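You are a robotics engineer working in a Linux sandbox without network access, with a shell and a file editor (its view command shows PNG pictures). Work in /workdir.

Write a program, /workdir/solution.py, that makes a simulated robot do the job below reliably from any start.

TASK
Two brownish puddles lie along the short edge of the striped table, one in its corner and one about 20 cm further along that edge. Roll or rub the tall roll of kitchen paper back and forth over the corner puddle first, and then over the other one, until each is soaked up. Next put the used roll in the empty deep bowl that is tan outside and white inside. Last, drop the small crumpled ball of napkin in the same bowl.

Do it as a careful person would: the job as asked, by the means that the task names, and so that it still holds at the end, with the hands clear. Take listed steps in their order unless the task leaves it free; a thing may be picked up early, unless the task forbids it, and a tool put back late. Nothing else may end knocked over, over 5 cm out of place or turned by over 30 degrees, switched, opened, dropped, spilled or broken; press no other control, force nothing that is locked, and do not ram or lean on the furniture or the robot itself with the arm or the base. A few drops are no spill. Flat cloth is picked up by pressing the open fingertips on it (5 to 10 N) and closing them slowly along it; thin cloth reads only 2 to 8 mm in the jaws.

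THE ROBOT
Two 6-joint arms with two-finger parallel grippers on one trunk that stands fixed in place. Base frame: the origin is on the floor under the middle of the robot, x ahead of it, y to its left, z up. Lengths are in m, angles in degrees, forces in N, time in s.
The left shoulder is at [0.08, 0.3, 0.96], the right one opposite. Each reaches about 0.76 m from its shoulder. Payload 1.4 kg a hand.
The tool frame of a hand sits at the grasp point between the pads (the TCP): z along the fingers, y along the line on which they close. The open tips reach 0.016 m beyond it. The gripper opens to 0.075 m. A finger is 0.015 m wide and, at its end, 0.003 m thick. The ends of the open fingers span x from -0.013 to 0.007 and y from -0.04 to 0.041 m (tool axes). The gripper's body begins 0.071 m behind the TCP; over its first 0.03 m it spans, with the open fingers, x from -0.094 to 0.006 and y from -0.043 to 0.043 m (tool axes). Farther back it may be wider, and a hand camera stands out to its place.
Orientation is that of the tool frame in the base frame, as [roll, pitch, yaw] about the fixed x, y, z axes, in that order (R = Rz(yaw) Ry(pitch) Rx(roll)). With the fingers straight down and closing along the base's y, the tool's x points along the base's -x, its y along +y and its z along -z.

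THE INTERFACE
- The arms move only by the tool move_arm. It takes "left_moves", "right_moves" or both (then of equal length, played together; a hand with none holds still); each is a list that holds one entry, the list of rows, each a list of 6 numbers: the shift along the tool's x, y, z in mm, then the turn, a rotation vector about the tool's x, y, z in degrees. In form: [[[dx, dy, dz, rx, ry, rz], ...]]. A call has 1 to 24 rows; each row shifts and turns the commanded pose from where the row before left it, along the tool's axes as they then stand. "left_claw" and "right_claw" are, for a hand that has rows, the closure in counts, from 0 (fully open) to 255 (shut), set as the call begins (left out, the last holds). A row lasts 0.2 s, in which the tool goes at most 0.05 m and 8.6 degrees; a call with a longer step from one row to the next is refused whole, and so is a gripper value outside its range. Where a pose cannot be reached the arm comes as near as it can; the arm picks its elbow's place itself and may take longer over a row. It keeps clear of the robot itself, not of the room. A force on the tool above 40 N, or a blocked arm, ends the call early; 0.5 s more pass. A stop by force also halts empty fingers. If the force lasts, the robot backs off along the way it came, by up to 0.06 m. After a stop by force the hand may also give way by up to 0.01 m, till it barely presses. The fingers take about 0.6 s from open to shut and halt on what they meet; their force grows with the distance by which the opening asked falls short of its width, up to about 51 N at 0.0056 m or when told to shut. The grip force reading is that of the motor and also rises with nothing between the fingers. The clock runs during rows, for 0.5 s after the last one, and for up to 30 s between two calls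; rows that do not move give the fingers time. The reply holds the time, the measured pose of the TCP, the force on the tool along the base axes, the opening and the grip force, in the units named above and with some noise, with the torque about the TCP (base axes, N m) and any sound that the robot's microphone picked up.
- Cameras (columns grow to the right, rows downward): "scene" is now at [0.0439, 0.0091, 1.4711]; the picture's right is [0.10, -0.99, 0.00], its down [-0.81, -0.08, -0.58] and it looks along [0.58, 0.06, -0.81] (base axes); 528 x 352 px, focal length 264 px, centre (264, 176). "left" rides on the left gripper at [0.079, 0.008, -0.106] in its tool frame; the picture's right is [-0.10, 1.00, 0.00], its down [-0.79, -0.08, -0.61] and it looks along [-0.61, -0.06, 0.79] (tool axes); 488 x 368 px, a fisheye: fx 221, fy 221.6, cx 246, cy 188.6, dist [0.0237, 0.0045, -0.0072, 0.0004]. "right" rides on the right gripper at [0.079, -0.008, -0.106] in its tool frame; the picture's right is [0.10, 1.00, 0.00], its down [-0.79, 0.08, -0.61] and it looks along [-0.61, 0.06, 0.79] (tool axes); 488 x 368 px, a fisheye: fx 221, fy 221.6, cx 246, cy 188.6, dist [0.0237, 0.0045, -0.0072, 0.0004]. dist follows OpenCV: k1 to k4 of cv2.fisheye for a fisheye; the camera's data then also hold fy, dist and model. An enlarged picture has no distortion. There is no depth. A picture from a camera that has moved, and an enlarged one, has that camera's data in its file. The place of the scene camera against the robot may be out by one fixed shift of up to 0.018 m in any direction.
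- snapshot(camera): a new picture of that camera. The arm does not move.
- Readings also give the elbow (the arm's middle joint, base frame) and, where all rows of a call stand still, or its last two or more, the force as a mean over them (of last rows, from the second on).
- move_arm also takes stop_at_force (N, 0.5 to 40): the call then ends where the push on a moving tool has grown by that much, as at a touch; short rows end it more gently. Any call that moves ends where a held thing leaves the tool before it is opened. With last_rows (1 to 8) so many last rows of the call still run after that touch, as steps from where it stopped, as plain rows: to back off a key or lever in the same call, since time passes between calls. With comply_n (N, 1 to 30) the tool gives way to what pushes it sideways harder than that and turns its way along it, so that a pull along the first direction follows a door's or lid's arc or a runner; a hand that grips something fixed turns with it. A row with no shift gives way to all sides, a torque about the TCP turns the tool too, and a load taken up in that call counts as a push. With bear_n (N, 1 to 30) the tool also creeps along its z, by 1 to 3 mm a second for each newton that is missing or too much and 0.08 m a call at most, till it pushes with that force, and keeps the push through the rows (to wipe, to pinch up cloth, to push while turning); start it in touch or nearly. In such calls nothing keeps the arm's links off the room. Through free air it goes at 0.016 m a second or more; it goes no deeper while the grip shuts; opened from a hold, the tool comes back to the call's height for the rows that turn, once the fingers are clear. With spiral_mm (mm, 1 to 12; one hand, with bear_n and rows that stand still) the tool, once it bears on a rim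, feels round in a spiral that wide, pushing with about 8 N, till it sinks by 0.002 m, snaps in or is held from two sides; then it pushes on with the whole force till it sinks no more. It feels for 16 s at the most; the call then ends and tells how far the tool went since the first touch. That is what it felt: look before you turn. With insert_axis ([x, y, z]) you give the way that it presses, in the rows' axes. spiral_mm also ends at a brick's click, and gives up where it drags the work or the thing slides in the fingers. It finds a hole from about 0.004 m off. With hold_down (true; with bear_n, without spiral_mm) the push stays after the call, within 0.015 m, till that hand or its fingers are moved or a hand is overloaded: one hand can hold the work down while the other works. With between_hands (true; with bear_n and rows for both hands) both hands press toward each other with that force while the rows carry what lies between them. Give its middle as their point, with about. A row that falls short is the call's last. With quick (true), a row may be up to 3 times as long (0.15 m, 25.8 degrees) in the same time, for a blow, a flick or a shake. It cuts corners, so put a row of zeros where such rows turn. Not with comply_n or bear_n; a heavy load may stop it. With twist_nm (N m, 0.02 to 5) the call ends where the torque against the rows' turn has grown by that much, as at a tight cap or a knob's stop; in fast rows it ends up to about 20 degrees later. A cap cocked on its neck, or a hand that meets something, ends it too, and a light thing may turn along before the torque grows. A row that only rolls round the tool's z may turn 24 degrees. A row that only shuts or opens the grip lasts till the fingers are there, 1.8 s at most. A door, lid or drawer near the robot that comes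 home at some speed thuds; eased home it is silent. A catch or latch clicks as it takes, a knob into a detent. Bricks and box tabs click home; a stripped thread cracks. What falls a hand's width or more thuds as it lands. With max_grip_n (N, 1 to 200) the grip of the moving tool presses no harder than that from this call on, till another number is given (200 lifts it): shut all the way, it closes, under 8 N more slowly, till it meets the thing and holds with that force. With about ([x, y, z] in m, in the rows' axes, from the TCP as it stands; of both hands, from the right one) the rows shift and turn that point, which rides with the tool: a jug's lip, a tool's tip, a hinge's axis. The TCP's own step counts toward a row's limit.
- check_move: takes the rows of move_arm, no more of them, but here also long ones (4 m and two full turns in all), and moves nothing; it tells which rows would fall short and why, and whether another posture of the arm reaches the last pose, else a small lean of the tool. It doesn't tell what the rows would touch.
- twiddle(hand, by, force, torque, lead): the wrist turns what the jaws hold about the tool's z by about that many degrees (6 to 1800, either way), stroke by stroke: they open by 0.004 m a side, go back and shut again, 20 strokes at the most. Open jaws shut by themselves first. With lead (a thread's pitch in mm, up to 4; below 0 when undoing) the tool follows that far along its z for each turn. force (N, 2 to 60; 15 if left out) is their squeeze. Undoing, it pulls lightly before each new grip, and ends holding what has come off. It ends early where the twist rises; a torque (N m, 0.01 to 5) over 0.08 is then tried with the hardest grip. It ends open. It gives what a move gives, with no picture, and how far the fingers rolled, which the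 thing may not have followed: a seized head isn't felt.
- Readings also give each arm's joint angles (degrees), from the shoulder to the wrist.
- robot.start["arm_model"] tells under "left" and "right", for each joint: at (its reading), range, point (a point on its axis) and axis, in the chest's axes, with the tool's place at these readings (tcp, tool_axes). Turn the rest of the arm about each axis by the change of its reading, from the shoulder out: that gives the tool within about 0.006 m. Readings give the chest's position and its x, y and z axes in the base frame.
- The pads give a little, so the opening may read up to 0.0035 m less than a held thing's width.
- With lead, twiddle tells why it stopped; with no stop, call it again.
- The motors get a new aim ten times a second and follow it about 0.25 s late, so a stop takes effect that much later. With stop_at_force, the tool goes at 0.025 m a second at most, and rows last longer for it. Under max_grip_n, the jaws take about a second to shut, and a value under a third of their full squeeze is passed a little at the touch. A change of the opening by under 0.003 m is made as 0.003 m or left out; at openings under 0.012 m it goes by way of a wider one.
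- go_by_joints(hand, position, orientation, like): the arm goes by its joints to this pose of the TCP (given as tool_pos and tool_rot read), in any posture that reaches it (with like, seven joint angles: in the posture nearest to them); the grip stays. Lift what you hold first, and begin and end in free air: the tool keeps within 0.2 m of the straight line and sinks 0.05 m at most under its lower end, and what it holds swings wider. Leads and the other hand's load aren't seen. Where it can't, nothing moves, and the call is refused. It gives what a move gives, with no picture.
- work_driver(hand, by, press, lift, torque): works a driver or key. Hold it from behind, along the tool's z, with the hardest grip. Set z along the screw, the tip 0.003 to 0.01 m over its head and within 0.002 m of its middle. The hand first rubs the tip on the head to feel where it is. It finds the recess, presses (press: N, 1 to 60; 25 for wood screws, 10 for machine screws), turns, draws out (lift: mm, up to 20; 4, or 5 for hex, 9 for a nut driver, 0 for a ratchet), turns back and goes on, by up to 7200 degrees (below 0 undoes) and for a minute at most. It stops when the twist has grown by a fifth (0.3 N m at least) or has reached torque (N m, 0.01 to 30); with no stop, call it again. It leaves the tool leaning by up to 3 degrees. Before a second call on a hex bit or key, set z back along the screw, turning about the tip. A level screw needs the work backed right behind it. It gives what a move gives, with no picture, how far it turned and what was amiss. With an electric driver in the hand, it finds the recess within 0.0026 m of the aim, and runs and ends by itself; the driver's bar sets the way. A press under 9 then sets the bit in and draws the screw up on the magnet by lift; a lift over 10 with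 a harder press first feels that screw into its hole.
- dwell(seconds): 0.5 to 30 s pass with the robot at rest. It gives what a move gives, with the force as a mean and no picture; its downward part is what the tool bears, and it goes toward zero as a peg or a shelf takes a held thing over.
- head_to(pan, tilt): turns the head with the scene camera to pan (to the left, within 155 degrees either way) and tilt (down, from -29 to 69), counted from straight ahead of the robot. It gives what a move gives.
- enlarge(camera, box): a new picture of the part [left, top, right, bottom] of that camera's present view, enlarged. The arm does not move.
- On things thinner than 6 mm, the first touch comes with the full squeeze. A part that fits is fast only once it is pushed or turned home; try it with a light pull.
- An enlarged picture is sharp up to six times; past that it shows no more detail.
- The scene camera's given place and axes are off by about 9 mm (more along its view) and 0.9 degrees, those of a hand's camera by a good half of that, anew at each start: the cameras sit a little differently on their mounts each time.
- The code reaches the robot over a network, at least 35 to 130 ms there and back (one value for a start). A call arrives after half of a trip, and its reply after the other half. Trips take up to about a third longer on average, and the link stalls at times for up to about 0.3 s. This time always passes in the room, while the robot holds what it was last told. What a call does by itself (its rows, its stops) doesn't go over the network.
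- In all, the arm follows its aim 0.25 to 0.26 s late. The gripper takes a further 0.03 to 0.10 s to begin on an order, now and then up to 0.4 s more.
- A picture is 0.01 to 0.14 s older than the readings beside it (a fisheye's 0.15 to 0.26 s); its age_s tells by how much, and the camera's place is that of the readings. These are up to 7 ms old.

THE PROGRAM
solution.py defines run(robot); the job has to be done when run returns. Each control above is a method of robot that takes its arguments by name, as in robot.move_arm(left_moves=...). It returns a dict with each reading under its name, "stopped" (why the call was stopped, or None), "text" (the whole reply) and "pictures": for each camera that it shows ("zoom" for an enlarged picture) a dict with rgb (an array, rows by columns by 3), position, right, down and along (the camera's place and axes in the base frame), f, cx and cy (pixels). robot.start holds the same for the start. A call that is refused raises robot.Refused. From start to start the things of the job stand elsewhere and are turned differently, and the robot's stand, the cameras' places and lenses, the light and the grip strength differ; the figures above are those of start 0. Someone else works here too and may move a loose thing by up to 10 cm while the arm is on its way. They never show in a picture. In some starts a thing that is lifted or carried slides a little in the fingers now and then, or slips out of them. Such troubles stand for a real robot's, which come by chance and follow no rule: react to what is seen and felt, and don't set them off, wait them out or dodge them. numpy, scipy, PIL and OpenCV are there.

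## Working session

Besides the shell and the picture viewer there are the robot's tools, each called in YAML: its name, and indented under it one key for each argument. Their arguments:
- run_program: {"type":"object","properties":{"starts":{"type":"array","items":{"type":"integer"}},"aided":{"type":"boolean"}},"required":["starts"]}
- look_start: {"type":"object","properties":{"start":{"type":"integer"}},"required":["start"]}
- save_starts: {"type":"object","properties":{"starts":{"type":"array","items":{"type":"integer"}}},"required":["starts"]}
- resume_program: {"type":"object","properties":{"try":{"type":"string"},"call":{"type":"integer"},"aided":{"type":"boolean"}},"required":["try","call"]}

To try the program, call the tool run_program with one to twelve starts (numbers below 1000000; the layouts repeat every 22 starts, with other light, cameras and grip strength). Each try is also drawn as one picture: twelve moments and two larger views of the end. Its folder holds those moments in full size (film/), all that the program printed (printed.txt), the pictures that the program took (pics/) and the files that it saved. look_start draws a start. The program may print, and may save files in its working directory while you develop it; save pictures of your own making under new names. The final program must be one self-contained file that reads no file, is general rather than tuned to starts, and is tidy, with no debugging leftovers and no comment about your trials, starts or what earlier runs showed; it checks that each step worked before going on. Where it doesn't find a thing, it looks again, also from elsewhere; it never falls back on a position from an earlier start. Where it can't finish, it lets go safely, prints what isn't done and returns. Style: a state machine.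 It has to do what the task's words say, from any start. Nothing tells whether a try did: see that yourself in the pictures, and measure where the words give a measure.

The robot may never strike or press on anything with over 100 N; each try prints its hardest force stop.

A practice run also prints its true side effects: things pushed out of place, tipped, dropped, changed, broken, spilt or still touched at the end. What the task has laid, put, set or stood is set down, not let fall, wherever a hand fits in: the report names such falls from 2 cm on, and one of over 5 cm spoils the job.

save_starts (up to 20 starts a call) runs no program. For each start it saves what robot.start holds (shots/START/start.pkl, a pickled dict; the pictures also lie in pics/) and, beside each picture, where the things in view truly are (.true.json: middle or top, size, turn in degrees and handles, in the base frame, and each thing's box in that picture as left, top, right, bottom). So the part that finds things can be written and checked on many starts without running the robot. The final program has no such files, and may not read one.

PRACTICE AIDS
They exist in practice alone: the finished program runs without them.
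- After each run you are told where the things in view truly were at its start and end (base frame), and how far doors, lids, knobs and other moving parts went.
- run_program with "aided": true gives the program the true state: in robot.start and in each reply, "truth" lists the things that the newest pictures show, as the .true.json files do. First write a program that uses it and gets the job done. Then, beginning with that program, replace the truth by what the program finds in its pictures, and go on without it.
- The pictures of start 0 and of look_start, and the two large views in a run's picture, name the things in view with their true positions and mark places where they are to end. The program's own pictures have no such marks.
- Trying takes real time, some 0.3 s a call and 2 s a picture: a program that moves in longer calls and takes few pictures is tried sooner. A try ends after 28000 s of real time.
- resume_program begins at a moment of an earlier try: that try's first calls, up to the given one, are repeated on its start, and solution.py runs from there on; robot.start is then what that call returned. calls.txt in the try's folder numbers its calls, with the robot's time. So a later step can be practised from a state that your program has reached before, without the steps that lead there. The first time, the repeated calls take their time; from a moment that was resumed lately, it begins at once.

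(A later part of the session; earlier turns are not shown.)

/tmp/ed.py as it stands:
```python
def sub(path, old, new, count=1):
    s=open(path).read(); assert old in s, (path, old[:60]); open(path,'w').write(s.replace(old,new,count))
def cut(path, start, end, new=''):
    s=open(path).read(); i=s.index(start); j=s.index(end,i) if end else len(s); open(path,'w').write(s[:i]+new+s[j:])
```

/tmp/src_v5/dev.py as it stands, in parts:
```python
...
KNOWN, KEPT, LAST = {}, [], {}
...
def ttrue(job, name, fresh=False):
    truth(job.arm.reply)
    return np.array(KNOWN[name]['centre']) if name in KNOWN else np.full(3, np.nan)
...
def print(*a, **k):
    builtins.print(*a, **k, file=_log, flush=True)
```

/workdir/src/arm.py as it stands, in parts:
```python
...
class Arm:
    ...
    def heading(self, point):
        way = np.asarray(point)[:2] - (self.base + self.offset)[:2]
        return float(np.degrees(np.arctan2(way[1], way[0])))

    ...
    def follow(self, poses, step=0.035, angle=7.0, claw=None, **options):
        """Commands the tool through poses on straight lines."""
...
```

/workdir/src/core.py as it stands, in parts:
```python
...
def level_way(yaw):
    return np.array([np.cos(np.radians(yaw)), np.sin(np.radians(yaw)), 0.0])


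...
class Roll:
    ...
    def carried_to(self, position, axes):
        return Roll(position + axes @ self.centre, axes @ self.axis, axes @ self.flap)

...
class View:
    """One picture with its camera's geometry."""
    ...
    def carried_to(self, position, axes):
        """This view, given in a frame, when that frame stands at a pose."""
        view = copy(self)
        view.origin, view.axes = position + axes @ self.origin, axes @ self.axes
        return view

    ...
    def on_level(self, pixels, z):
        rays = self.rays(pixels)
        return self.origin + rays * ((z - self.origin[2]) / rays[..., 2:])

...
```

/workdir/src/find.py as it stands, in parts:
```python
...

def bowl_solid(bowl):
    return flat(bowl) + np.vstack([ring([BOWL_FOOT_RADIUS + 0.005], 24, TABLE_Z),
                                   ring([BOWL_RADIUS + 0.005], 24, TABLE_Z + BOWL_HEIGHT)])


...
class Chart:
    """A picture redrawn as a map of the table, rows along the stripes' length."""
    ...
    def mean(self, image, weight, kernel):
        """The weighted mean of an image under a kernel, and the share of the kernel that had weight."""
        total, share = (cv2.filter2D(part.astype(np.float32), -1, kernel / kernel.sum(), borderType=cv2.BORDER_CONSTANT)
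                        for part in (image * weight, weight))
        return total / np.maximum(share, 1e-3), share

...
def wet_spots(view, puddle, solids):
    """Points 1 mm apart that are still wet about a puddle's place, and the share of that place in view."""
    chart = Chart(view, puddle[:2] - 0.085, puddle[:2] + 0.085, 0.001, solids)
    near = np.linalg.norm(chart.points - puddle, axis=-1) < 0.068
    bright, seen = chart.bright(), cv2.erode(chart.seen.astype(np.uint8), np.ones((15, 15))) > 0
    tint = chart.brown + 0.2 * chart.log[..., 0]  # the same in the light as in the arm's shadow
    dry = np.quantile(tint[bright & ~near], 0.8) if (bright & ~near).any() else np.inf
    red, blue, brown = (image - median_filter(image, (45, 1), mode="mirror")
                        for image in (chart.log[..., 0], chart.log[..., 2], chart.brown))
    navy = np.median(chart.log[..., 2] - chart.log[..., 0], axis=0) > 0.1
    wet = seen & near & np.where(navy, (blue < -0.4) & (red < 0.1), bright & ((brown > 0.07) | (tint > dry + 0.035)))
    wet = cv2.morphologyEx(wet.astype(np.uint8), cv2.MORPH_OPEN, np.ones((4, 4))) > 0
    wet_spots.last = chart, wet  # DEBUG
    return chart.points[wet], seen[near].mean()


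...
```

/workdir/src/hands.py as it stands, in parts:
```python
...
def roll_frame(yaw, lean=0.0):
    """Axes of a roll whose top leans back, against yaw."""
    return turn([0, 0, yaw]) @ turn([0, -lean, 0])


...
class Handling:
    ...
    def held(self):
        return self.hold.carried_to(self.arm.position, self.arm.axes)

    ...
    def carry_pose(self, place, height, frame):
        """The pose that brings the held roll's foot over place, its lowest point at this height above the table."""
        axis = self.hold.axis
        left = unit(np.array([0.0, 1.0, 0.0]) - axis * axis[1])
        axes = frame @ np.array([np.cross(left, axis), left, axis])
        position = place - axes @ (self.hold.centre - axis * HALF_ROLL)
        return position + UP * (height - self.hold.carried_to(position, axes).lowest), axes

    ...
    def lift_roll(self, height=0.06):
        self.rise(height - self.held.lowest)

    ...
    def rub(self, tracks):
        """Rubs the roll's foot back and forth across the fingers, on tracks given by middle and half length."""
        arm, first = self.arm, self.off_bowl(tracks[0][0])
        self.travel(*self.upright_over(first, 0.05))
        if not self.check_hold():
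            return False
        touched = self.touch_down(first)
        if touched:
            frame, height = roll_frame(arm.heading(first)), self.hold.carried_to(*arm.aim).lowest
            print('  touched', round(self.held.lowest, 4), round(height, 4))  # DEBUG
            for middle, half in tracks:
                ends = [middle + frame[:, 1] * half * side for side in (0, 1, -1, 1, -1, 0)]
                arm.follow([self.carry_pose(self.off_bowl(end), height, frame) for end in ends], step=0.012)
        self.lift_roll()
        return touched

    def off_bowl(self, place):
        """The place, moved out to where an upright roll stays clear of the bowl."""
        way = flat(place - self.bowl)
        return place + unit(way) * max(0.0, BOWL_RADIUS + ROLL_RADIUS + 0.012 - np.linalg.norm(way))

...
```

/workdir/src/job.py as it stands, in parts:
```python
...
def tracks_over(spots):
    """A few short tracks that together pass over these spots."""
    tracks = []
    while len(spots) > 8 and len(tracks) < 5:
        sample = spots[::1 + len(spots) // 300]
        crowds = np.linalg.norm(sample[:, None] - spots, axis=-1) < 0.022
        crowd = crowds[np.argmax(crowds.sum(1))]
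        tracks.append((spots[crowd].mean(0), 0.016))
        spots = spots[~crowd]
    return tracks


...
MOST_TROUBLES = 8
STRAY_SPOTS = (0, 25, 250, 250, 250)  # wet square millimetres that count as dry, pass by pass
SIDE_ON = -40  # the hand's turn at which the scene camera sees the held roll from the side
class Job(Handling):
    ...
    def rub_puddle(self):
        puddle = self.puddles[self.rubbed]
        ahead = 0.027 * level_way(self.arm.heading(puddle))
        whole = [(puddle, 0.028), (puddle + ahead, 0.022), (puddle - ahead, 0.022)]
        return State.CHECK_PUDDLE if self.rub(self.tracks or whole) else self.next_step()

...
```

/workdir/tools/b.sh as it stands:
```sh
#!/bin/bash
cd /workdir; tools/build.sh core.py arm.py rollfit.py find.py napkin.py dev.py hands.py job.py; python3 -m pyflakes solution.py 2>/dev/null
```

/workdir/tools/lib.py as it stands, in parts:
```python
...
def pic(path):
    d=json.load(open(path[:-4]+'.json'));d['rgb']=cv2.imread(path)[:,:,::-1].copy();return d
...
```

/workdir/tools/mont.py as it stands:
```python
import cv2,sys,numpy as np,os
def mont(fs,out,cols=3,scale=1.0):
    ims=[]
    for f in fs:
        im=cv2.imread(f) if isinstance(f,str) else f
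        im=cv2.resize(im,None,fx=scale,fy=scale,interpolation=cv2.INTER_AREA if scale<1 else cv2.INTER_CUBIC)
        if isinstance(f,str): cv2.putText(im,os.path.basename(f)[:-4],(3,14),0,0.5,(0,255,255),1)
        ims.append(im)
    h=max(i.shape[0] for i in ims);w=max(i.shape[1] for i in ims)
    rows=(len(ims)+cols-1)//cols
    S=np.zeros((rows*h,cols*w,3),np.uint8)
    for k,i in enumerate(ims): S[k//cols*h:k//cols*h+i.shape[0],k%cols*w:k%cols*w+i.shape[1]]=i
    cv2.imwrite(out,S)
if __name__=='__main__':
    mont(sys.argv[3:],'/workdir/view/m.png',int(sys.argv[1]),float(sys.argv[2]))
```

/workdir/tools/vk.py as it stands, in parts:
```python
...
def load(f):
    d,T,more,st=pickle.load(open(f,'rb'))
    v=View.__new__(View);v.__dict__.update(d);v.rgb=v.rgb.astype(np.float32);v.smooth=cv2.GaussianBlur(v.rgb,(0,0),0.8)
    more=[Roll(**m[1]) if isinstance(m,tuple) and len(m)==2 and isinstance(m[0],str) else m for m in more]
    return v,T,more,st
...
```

resume_program:
  try: "034_start207"
  call: 129
  aided: true

```text
start 207: the program ran to its end; ended at 142 s after 3 calls; force stops 0; side effects: kitchen roll is still touched; picture: runs/036_start207/film.png
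truly, at the start (base frame, m): kitchen roll middle [0.78, 0.105, 0.949], turned -36.0 degrees; enamel bowl middle [0.59, -0.18, 0.915], turned -90.0 degrees; crumpled napkin middle [0.698, -0.006, 0.87], turned -132.0 degrees; dough crate middle [0.675, -0.445, 0.896], turned -86.0 degrees; dough crate lid middle [0.675, -0.445, 0.945], turned -86.0 degrees; striped cloth middle [0.678, -0.44, 0.946], its own corners [[0.447, -0.287, 0.933], [0.483, -0.62, 0.925], [0.893, -0.589, 0.928], [0.864, -0.273, 0.908]], 92% lying open
truly, at the end (base frame, m): kitchen roll middle [0.607, 0.13, 1.0], turned -122.0 degrees; enamel bowl middle [0.59, -0.18, 0.915], turned -90.0 degrees; crumpled napkin middle [0.698, -0.006, 0.87], turned -132.0 degrees; dough crate middle [0.675, -0.445, 0.896], turned -86.0 degrees; dough crate lid middle [0.675, -0.445, 0.945], turned -86.0 degrees; striped cloth middle [0.678, -0.44, 0.946], its own corners [[0.447, -0.287, 0.933], [0.483, -0.62, 0.925], [0.893, -0.589, 0.928], [0.864, -0.273, 0.908]], 92% lying open; red storage box latch middle [1.023, 0.137, 0.996], turned to -0.0 degrees (shut 0.0, open 80.0)
truly, parts that move: red storage box latch turns from 0 (shut) to 80 (open) degrees: -0 at the start, -0 to -0 on the way, -0 at the end
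141.4 [0.6119, 0.1176, 1.0931] [178.0, 63.1, 121.2] 0.0487 [-13.0, 0.2, -6.9] None None
kitchen roll [0.607, 0.13, 1.0] 4 -122.0
crumpled napkin [0.698, -0.006, 0.87] 0 -132.0
```

resume_program:
  try: "034_start205"
  call: 109
  aided: true

```text
start 205: the program ran to its end; ended at 126 s after 3 calls; force stops 0; side effects: none; picture: runs/037_start205/film.png
truly, at the start (base frame, m): kitchen roll middle [0.635, 0.199, 0.949], turned -46.0 degrees; enamel bowl middle [0.49, -0.18, 0.915], turned -90.0 degrees; crumpled napkin middle [0.623, -0.13, 0.87], turned -84.0 degrees; striped cloth middle [0.578, -0.44, 0.946], its own corners [[0.347, -0.287, 0.933], [0.383, -0.62, 0.925], [0.793, -0.589, 0.928], [0.764, -0.273, 0.908]], 92% lying open; dough crate middle [0.575, -0.445, 0.896], turned -86.0 degrees
truly, at the end (base frame, m): kitchen roll middle [0.434, 0.016, 0.949], turned 30.0 degrees; enamel bowl middle [0.49, -0.18, 0.915], turned -90.0 degrees; striped cloth middle [0.578, -0.44, 0.946], its own corners [[0.347, -0.287, 0.933], [0.383, -0.62, 0.925], [0.793, -0.589, 0.928], [0.764, -0.273, 0.908]], 92% lying open; dough crate middle [0.575, -0.445, 0.896], turned -86.0 degrees
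truly, parts that move: red storage box latch turns from 0 (shut) to 80 (open) degrees: -0 at the start, -0 to -0 on the way, -0 at the end; red storage box lid turns from 0 (shut) to 110 (open) degrees: -0 at the start, -0 to -0 on the way, -0 at the end
125.8 [0.4351, 0.0124, 1.0836] [-178.4, 64.4, 144.2] 0.0 [1.6, -1.6, 0.7] stopped in row 1 (left hand): the held thing left the tool; the commanded pose is now the measured one None
kitchen roll [0.434, 0.016, 0.949] 0 30.0
crumpled napkin [0.623, -0.13, 0.87] 0 -84.0
```

```bash
cd /workdir && for d in runs/031_* runs/028_*; do echo "$d: $(grep '  wet' $d/log.txt | sed 's/array//g; s/  wet//' | tr -d '\n' | cut -c1-230)"; done; cat tools/lib.py tools/vk.py | head -80
```

```text
runs/031_start120:  0 0.96 [] 0 1.0 []
runs/031_start155:  0 0.84 [] 0 1.0 [] 0 1.0 []
runs/031_start159:  0 0.8 [] 0 1.0 [] 0 1.0 []
runs/031_start167:  0 0.63 [] 0 1.0 [] 0 1.0 []
runs/031_start168:  0 0.99 [] 0 1.0 []
runs/031_start169:  0 0.78 [] 0 1.0 [] 0 1.0 []
runs/031_start170:  0 0.9 [] 0 1.0 [] 0 1.0 []
runs/031_start172:  0 0.94 [] 38 1.0 [([32., 43.])] 0 1.0 []
runs/031_start173:  0 0.96 [] 52 1.0 [([31., 40.])] 0 1.0 []
runs/031_start35:  0 0.55 [] 0 1.0 [] 0 1.0 []
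runs/031_start67:  0 0.81 [] 56 1.0 [([ 14., -47.])] 0 0.8 [] 0 1.0 [] 0 1.0 []
runs/031_start83:  0 0.98 [] 0 1.0 []
runs/028_start65:  0 0.99 [] 0 1.0 []
runs/028_start66:  0 0.8 [] 25 1.0 [([ 13., -49.])] 0 0.78 [] 0 1.0 [] 0 1.0 []
runs/028_start67:  0 0.81 [] 979 1.0 [([-56.,   2.]), ([15., -1.]), ([ 14., -47.]), ([55.,  2.])] 0 0.82 [] 733 1.0 [([-55.,   2.]), ([11., -1.]), ([-27., -53.])] 0 0.79 [] 900 1.0 [([-54.,   2.]), ([11., -2.]), ([-23., -56.]), ([58.,  2.])] 0 0.79
runs/028_start68:  0 0.88 [] 0 1.0 [] 0 1.0 []
runs/028_start69:  0 0.92 [] 41 1.0 [([30., 44.])] 0 1.0 []
runs/028_start70:  0 0.89 [] 0 1.0 [] 0 1.0 []
runs/028_start73:  0 0.82 [] 36 1.0 [([1., 3.]), ([-29.,  21.])] 0 0.79 [] 20 1.0 [([14.,  7.])] 0 1.0 []
runs/028_start76:  0 0.93 [] 0 1.0 []
runs/028_start77:  0 0.9 [] 0 1.0 []
runs/028_start78:  0 0.82 [] 0 1.0 [] 0 1.0 []
runs/028_start83:  0 0.96 [] 0 1.0 []
runs/028_start87:  0 0.96 [] 0 1.0 []
import sys,time,pickle,json,glob,os;sys.path.insert(0,'/workdir/tools')
from mont import mont
import numpy as np,cv2
def src(*names): return ''.join(open(f'/workdir/src/{n}.py').read() for n in names)
def pic(path):
    d=json.load(open(path[:-4]+'.json'));d['rgb']=cv2.imread(path)[:,:,::-1].copy();return d
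def bgr(v): return np.clip(v.rgb,0,255)[:,:,::-1].astype(np.uint8).copy()
def dots(im,px,c=(0,255,0),r=1):
    for u in np.reshape(px,(-1,2)):
        if np.all(np.abs(u)<5000): cv2.circle(im,(int(u[0]*16),int(u[1]*16)),int(16*r),c,-1,cv2.LINE_AA,4)
    return im
np.set_printoptions(precision=2,suppress=True,linewidth=200)
# vk.py COLS SCALE files(.pkl) -> view/m.png with true napkin circled
import sys;sys.path.insert(0,'/workdir/tools')
from lib import *
exec(src('core','arm','rollfit','find','napkin'))
def load(f):
    d,T,more,st=pickle.load(open(f,'rb'))
    v=View.__new__(View);v.__dict__.update(d);v.rgb=v.rgb.astype(np.float32);v.smooth=cv2.GaussianBlur(v.rgb,(0,0),0.8)
    more=[Roll(**m[1]) if isinstance(m,tuple) and len(m)==2 and isinstance(m[0],str) else m for m in more]
    return v,T,more,st
if __name__=='__main__':
    ims=[]
    for f in sys.argv[3:]:
        v,T,more,st=load(f);im=bgr(v)
        if 'crumpled napkin' in T:
            c=np.array(T['crumpled napkin']['centre']);face=np.array(across(unit(c-v.origin)))
            dots(im,v.project(c+ring([0.04],16)[:,:2]@face),(255,0,255),1)
        cv2.putText(im,f.split('start')[-1][:-4],(3,14),0,0.5,(0,255,255),1);ims.append(im)
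    mont(ims,'/workdir/view/m.png',int(sys.argv[1]),float(sys.argv[2]))
```

```bash
cd /workdir && cat > tools/t30.py <<'EOF'
import sys;sys.path.insert(0,'/workdir/tools')
from vk import *
ims=[]
for run in ['031_start172','031_start173','031_start67','031_start35']:
    wets=sorted(glob.glob(f'/workdir/runs/{run}/v*_wet.pkl'))
    ps=[]
    for f in wets:
        p=load(f)[2][0]
        if not any(np.allclose(p,q) for q in ps): ps.append(p)
    naps=sorted(glob.glob(f'/workdir/runs/{run}/v*_survey.pkl'))
    v=load(naps[1])[0]
    for p in ps:
        c=Chart(v,p[:2]-0.1,p[:2]+0.1,0.0005)
        im=np.clip(np.exp(c.log)-5,0,255)[::-1,::-1,::-1].astype(np.uint8).copy()
        px=lambda q:(np.array([(p[1]-q[1]),(p[0]-q[0])])/0.0005+200)
        h=np.degrees(np.arctan2(p[1]-0.3,p[0]-0.06));a=level_way(h);s=level_way(h+90)
        for k,half in ((0,.028),(.027,.022),(-.027,.022)):
            for e in (-1,1):
                cv2.circle(im,tuple(px(p+k*a+e*half*s).astype(int)),67,(0,255,0),1)
        ims.append(im)
mont(ims,'/workdir/view/m.png',4,1)
EOF
python3 tools/t30.py
```

```text
(no output)
```

View /workdir/view/m.png

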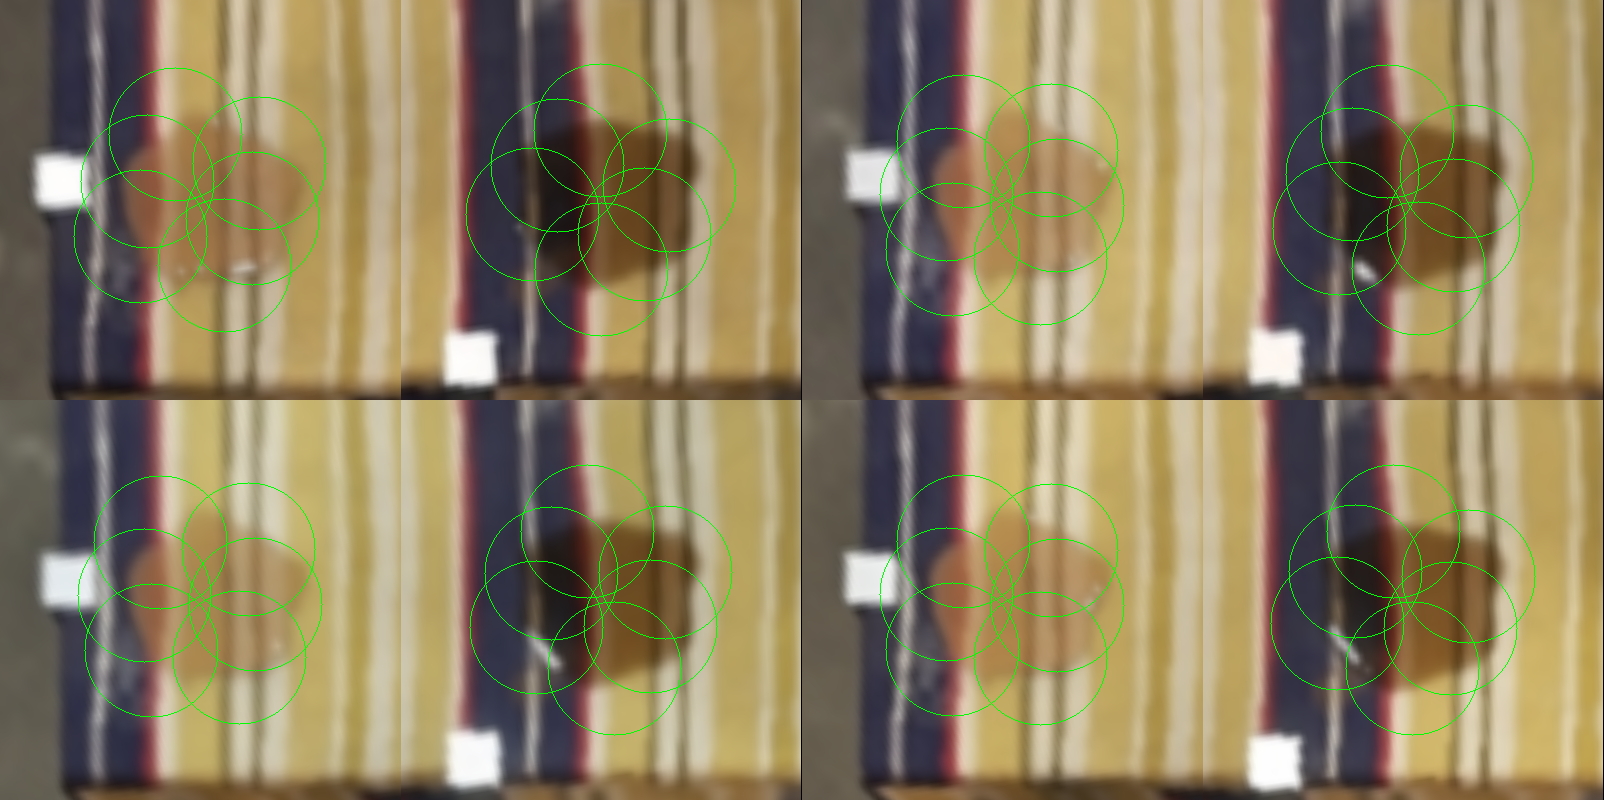

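```bash
cd /workdir && cat > tools/t31.py <<'EOF'
import sys;sys.path.insert(0,'/workdir/tools')
from vk import *
items=[]
for f in sorted(glob.glob('/workdir/runs/02[5-8]_*/v*_wet.pkl')+glob.glob('/workdir/runs/031_*/v*_wet.pkl')):
    v,T,more,st=load(f); items.append((f.split('runs/')[1][:-8].replace('_start','_'),v,more[0]))
for run,n in (('209',184),('209',200),('210',288)):
    v=View(pic(f'/workdir/runs/034_start{run}/pics/{n}_zoom.png'))
    items.append((f'{run}/{n}',v,v.on_level(np.array([264.,183.]),TABLE_Z)))
out=[]
for name,v,p in items:
    c=Chart(v,p[:2]-0.085,p[:2]+0.085,0.001)
    old=len(wet_spots(v,p,())[0])
    out.append((name,c.log,c.brown,c.bright(),c.seen,old))
pickle.dump(out,open('/tmp/wet.pkl','wb')); print(len(out))
EOF
python3 tools/t31.py; cat > tools/t32.py <<'EOF'
import sys;sys.path.insert(0,'/workdir/tools')
from lib import *
from scipy.ndimage import median_filter
D=pickle.load(open('/tmp/wet.pkl','rb'))
ims=[]
for name,log,brown,bright,seen,old in D[-3:]+[d for d in D if d[0] in('031_67/v015','031_172/v021','031_35/v019')][:1]:
    res=[im-median_filter(im,(45,1),mode='mirror') for im in (log[...,0],log[...,2],brown, log[...,2]-log[...,0])]
    row=[np.clip(np.exp(log)-5,0,255)[:,:,::-1].astype(np.uint8)]+[cv2.applyColorMap(np.clip(128+r*k,0,255).astype(np.uint8),cv2.COLORMAP_JET) for r,k in zip(res,(-300,-300,1200,-600))]
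    ims+=[cv2.resize(r[::-1,::-1].copy(),None,fx=1.8,fy=1.8,interpolation=cv2.INTER_NEAREST) for r in row]; print(name,old)
mont(ims,'/workdir/view/m.png',5,1)
EOF
python3 tools/t32.py
```

```text
163
209/184 0
209/200 0
210/288 0
```

View /workdir/view/m.png

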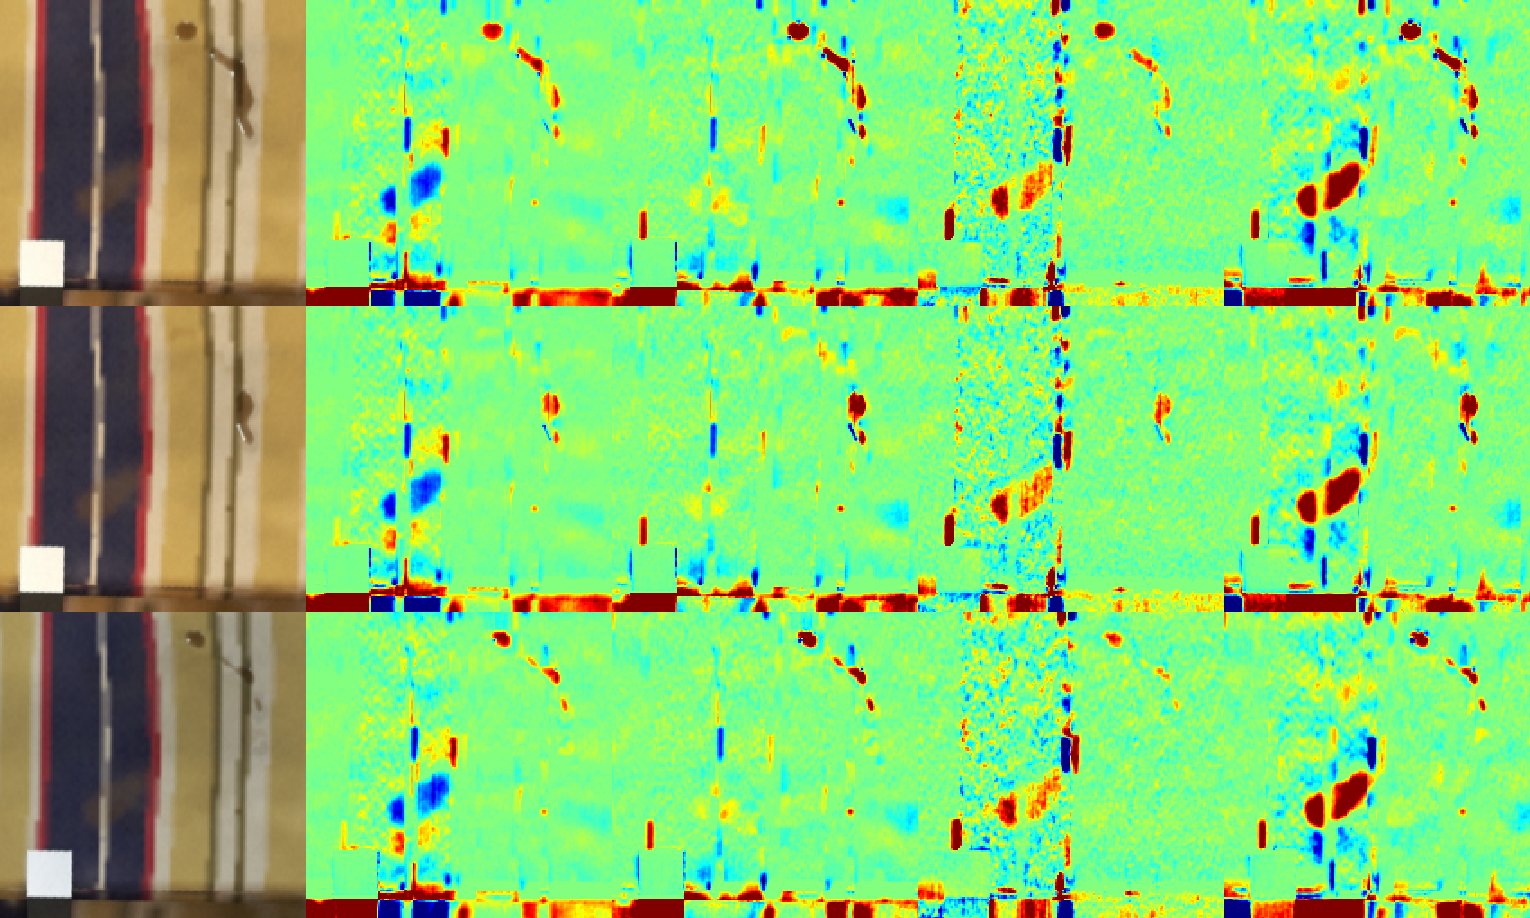

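```bash
cd /workdir && cat > tools/t33.py <<'EOF'
import sys;sys.path.insert(0,'/workdir/tools')
from lib import *
from scipy.ndimage import median_filter
D=pickle.load(open('/tmp/wet.pkl','rb'))
ims=[]
for name,log,brown,bright,seen,old in D:
    n=log.shape[0]; yy,xx=np.mgrid[:log.shape[0],:log.shape[1]]; near=np.hypot(yy-85,xx-85)<(68 if '_' in name else 80)
    red,blue=[im-median_filter(im,(45,1),mode='mirror') for im in (log[...,0],log[...,2])]
    navy=np.median(log[...,2]-log[...,0],axis=0)>0.1
    wet=near&bright&~navy&(blue<-0.22)&(blue-red<-0.12)
    wet=cv2.morphologyEx(wet.astype(np.uint8),cv2.MORPH_OPEN,np.ones((3,3)))>0
    if wet.sum() or old:
        print(name,old,wet.sum())
        im=np.clip(np.exp(log)-5,0,255)[:,:,::-1].astype(np.uint8).copy()
        im[(cv2.dilate(wet.astype(np.uint8),np.ones((7,7)))>0)&~(cv2.dilate(wet.astype(np.uint8),np.ones((5,5)))>0)]=(0,255,0)
        im=im[::-1,::-1].copy(); cv2.putText(im,name,(1,10),0,0.35,(255,255,0),1); ims.append(im)
mont(ims[:54],'/workdir/view/m.png',9,1)
EOF
python3 tools/t33.py | tr '\n' ';'
```

```text
025_25/v015 0 105;025_27/v023 0 19;025_29/v014 0 131;025_29/v017 187 282;025_29/v020 16 0;025_36/v025 0 14;025_37/v032 20 0;025_38/v026 0 12;025_40/v026 16 0;025_41/v026 64 0;026_29/v015 0 96;026_29/v019 0 105;026_29/v023 0 96;026_29/v027 16 0;026_46/v024 0 49;026_52/v016 0 91;026_54/v035 0 34;026_56/v036 0 174;028_66/v014 0 111;028_66/v018 0 103;028_67/v022 0 18;028_67/v023 107 0;028_67/v026 0 35;028_67/v034 0 18;028_67/v038 0 41;028_67/v042 0 40;028_67/v050 0 18;028_67/v058 0 15;028_67/v062 0 33;028_67/v066 0 15;028_69/v014 0 109;028_69/v017 41 0;028_73/v021 0 48;028_76/v033 0 25;028_87/v033 0 109;031_120/v030 0 14;031_155/v026 0 9;031_159/v022 0 66;031_170/v026 0 33;031_172/v025 38 0;031_173/v025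 52 0;031_67/v023 56 0;031_67/v026 0 21;031_67/v030 0 14;209/184 0 225;209/200 0 133;210/288 0 107;
```

View /workdir/view/m.png

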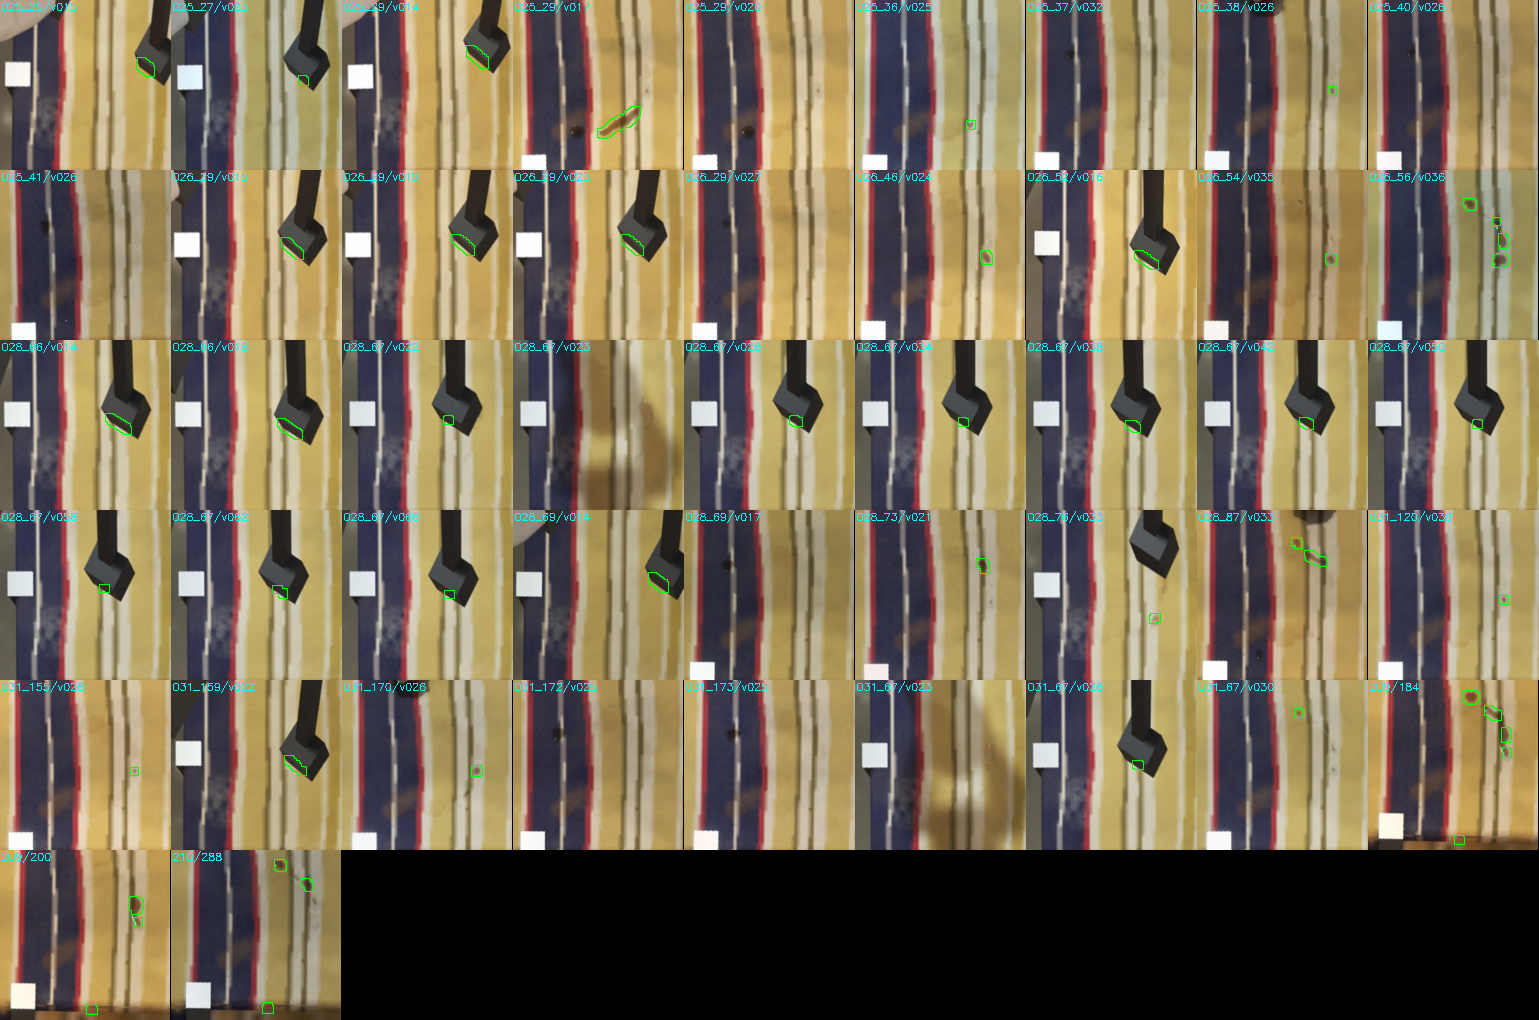

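```bash
cd /workdir && awk '{printf "%s %s %s %.1f;", $1, $2, $4, $2-p; p=$2}' runs/034_start209/calls.txt | tr ';' '\n' | sed -n '140,168p' | tr '\n' ';'; cat > solution.py <<'EOF'
import numpy as np
from scipy.spatial.transform import Rotation
def show(tag, r):
    t = {t['name']: t for t in r.get('truth', [])}.get('kitchen roll')
    print(tag, r['left_tool_pos'], r['left_tool_rot'], r['left_ft_force'], t and (t['centre'], t['tilt'], {k: v for k, v in t.items() if k in ('axis', 'up', 'top')}))
def run(robot):
    show('start', robot.start)
    for half in (22, 36):
        for way in (1, -2, 2, -2, 1):
            n = int(np.ceil(abs(way) * half / 12))
            show(f'{half} {way}', robot.move_arm(left_moves=[[[0, way * half / n, 0, 0, 0, 0]] * n]))
EOF
```

```text
140 158.9 move_arm 2.3;141 158.9 enlarge 0.0;142 161.8 move_arm 2.9;143 161.8 enlarge 0.0;144 164.6 move_arm 2.8;145 165.4 move_arm 0.8;146 165.4 snapshot 0.0;147 166.6 move_arm 1.2;148 167.4 move_arm 0.8;149 168.1 move_arm 0.7;150 168.9 move_arm 0.8;151 169.6 move_arm 0.7;152 174.6 move_arm 5.0;153 178.9 move_arm 4.3;154 183.7 move_arm 4.8;155 185.2 move_arm 1.5;156 185.3 enlarge 0.1;157 187.6 move_arm 2.3;158 187.6 enlarge 0.0;159 190.0 move_arm 2.4;160 190.8 move_arm 0.8;161 190.8 snapshot 0.0;162 192.0 move_arm 1.2;163 192.8 move_arm 0.8;164 193.6 move_arm 0.8;165 194.3 move_arm 0.7;166 195.1 move_arm 0.8;167 195.8 move_arm 0.7;168 196.6 move_arm 0.8;
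```

resume_program:
  try: "034_start209"
  call: 153
  aided: true

```text
start 209: the program ran to its end; ended at 192 s after 10 calls; force stops 0; side effects: kitchen roll is still touched; picture: runs/038_start209/film.png
truly, at the start (base frame, m): kitchen roll middle [0.795, 0.103, 0.949], turned 114.0 degrees; enamel bowl middle [0.59, -0.23, 0.915], turned -90.0 degrees; crumpled napkin middle [0.76, -0.161, 0.87], turned -115.0 degrees; dough crate middle [0.675, -0.495, 0.896], turned -86.0 degrees; dough crate lid middle [0.675, -0.495, 0.945], turned -86.0 degrees; striped cloth middle [0.678, -0.49, 0.946], its own corners [[0.447, -0.337, 0.933], [0.483, -0.67, 0.925], [0.893, -0.639, 0.928], [0.864, -0.323, 0.908]], 92% lying open
truly, at the end (base frame, m): kitchen roll middle [0.551, -0.046, 0.95], turned -17.0 degrees; enamel bowl middle [0.59, -0.23, 0.915], turned -90.0 degrees; crumpled napkin middle [0.76, -0.161, 0.87], turned -115.0 degrees; dough crate middle [0.675, -0.495, 0.896], turned -86.0 degrees; dough crate lid middle [0.675, -0.495, 0.945], turned -86.0 degrees; striped cloth middle [0.678, -0.49, 0.946], its own corners [[0.447, -0.337, 0.933], [0.483, -0.67, 0.925], [0.893, -0.639, 0.928], [0.864, -0.323, 0.908]], 92% lying open
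truly, parts that move: red storage box latch turns from 0 (shut) to 80 (open) degrees: -0 at the start, -0 to -0 on the way, -0 at the end; red storage box lid turns from 0 (shut) to 110 (open) degrees: -0 at the start, -0 to -0 on the way, -0 at the end
start [0.5645, -0.0473, 1.0238] [175.3, 60.2, 141.0] [-0.4, -1.4, -0.8] ([0.553, -0.044, 0.953], 2, {})
22 1 [0.5772, -0.0287, 1.0235] [175.4, 60.2, 141.2] [-3.5, 2.5, -1.2] ([0.566, -0.025, 0.953], 2, {})
22 -2 [0.5523, -0.0642, 1.0236] [175.2, 60.2, 140.4] [-4.9, 3.9, -1.7] ([0.542, -0.059, 0.953], 2, {})
22 2 [0.5768, -0.0289, 1.0234] [175.4, 60.1, 141.2] [-4.3, 2.2, -2.5] ([0.565, -0.026, 0.953], 2, {})
22 -2 [0.5515, -0.0645, 1.0237] [175.2, 60.2, 140.3] [-2.3, 2.0, -0.8] ([0.541, -0.06, 0.953], 2, {})
22 1 [0.563, -0.0481, 1.0227] [175.3, 60.0, 141.1] [1.3, -1.8, 0.8] ([0.551, -0.045, 0.952], 2, {})
36 1 [0.5834, -0.0178, 1.0228] [175.4, 60.0, 141.2] [-5.7, 2.7, -3.3] ([0.572, -0.014, 0.953], 2, {})
36 -2 [0.5429, -0.0748, 1.0223] [175.2, 59.9, 140.2] [-3.8, 4.1, -0.9] ([0.532, -0.07, 0.952], 2, {})
36 2 [0.5832, -0.0179, 1.021] [175.5, 59.8, 141.3] [-2.1, 0.8, -1.6] ([0.572, -0.014, 0.951], 2, {})
36 -2 [0.5431, -0.0748, 1.021] [175.1, 59.9, 140.2] [1.8, -0.2, 0.0] ([0.533, -0.07, 0.95], 2, {})
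36 1 [0.5631, -0.0488, 1.0207] [175.7, 59.9, 141.2] [0.3, -0.6, 0.8] ([0.551, -0.046, 0.95], 2, {})
```

```bash
cd /workdir && python3 - <<'EOF'
import sys; sys.path.insert(0, '/tmp')
from ed import sub, cut
core, arm, rollfit, find, napkin, hands, job = (f'/workdir/src/{n}.py' for n in 'core arm rollfit find napkin hands job'.split())
cut(hands, '''        if touched:
            frame, height = roll_frame''', '''        self.lift_roll()
        return touched''', '''        if touched:
            frame, table, extra = roll_frame(arm.heading(first)), self.held.lowest, 0.0
            height = self.hold.carried_to(*arm.aim).lowest
            print('  touched', round(table, 4), round(height, 4), 'true z', ttrue(self, 'kitchen roll')[2])  # DEBUG
            for (middle, half), sides in product(tracks, ([0], [1, -1], [1, -1, 0])):
                extra = np.clip(extra + self.held.lowest - table, 0, 0.014)  # presses on where the foot has risen
                ends = [self.off_bowl(middle + frame[:, 1] * half * side) for side in sides]
                arm.follow([self.carry_pose(end, height - extra, frame) for end in ends], step=0.012)
                print('     rub', round(extra * 1000), round((self.held.lowest - table) * 1000, 1), round(ttrue(self, 'kitchen roll')[2] * 1000 - 949), KNOWN['kitchen roll']['tilt'], arm.reply['left_ft_force'][2], end=';')  # DEBUG
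            print()  # DEBUG
''')
sub(job, '''        ahead = 0.027 * level_way(self.arm.heading(puddle))
        whole = [(puddle, 0.028), (puddle + ahead, 0.022), (puddle - ahead, 0.022)]
''', '''        ahead = level_way(self.arm.heading(puddle))
        whole = [(puddle - 0.026 * ahead, 0.024), (puddle + 0.002 * ahead, 0.032), (puddle + 0.03 * ahead, 0.026)]
''')
sub(job, 'tracks.append((spots[crowd].mean(0), 0.016))', 'tracks.append((spots[crowd].mean(0), 0.024))')
sub(job, 'STRAY_SPOTS = (0, 25, 250, 250, 250)', 'STRAY_SPOTS = (0, 12, 50, 250, 250)')
cut(find, '''    wet = seen & near & np.where(navy''', '''    wet_spots.last''', '''    patches = np.where(navy, (blue < -0.4) & (red < 0.1), bright & ((brown > 0.07) | (tint > dry + 0.035)))
    drops = bright & ~navy & (blue < -0.22) & (blue < red - 0.12)
    wet = opened(seen & near & patches, 4) | opened(seen & near & drops, 3)
''')
sub(find, '''def bowl_solid(bowl):''', '''def opened(mask, size):
    """A mask without its specks and lines of less than this size."""
    return cv2.morphologyEx(mask.astype(np.uint8), cv2.MORPH_OPEN, np.ones((size, size))) > 0


def bowl_solid(bowl):''')
EOF
tools/b.sh; grep -n "def wet_spots" -A20 solution.py
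```

```text
808:def wet_spots(view, puddle, solids):
809-    """Points 1 mm apart that are still wet about a puddle's place, and the share of that place in view."""
810-    chart = Chart(view, puddle[:2] - 0.085, puddle[:2] + 0.085, 0.001, solids)
811-    near = np.linalg.norm(chart.points - puddle, axis=-1) < 0.068
812-    bright, seen = chart.bright(), cv2.erode(chart.seen.astype(np.uint8), np.ones((15, 15))) > 0
813-    tint = chart.brown + 0.2 * chart.log[..., 0]  # the same in the light as in the arm's shadow
814-    dry = np.quantile(tint[bright & ~near], 0.8) if (bright & ~near).any() else np.inf
815-    red, blue, brown = (image - median_filter(image, (45, 1), mode="mirror")
816-                        for image in (chart.log[..., 0], chart.log[..., 2], chart.brown))
817-    navy = np.median(chart.log[..., 2] - chart.log[..., 0], axis=0) > 0.1
818-    patches = np.where(navy, (blue < -0.4) & (red < 0.1), bright & ((brown > 0.07) | (tint > dry + 0.035)))
819-    drops = bright & ~navy & (blue < -0.22) & (blue < red - 0.12)
820-    wet = opened(seen & near & patches, 4) | opened(seen & near & drops, 3)
821-    wet_spots.last = chart, wet  # DEBUG
822-    return chart.points[wet], seen[near].mean()
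823-
824-
825-def find_roll_in_bowl(view, bowl):
826-    """The roll that stands or leans in the bowl, found by its upper end, and how well it fits."""
827-    ways, leans, feet = grid(np.arange(0, 360, 6), np.arange(0, 43, 2), [-0.015, 0, 0.015, 0.03, 0.045]).T
828-    level = np.column_stack([np.cos(np.radians(ways)), np.sin(np.radians(ways)), 0 * ways])
```

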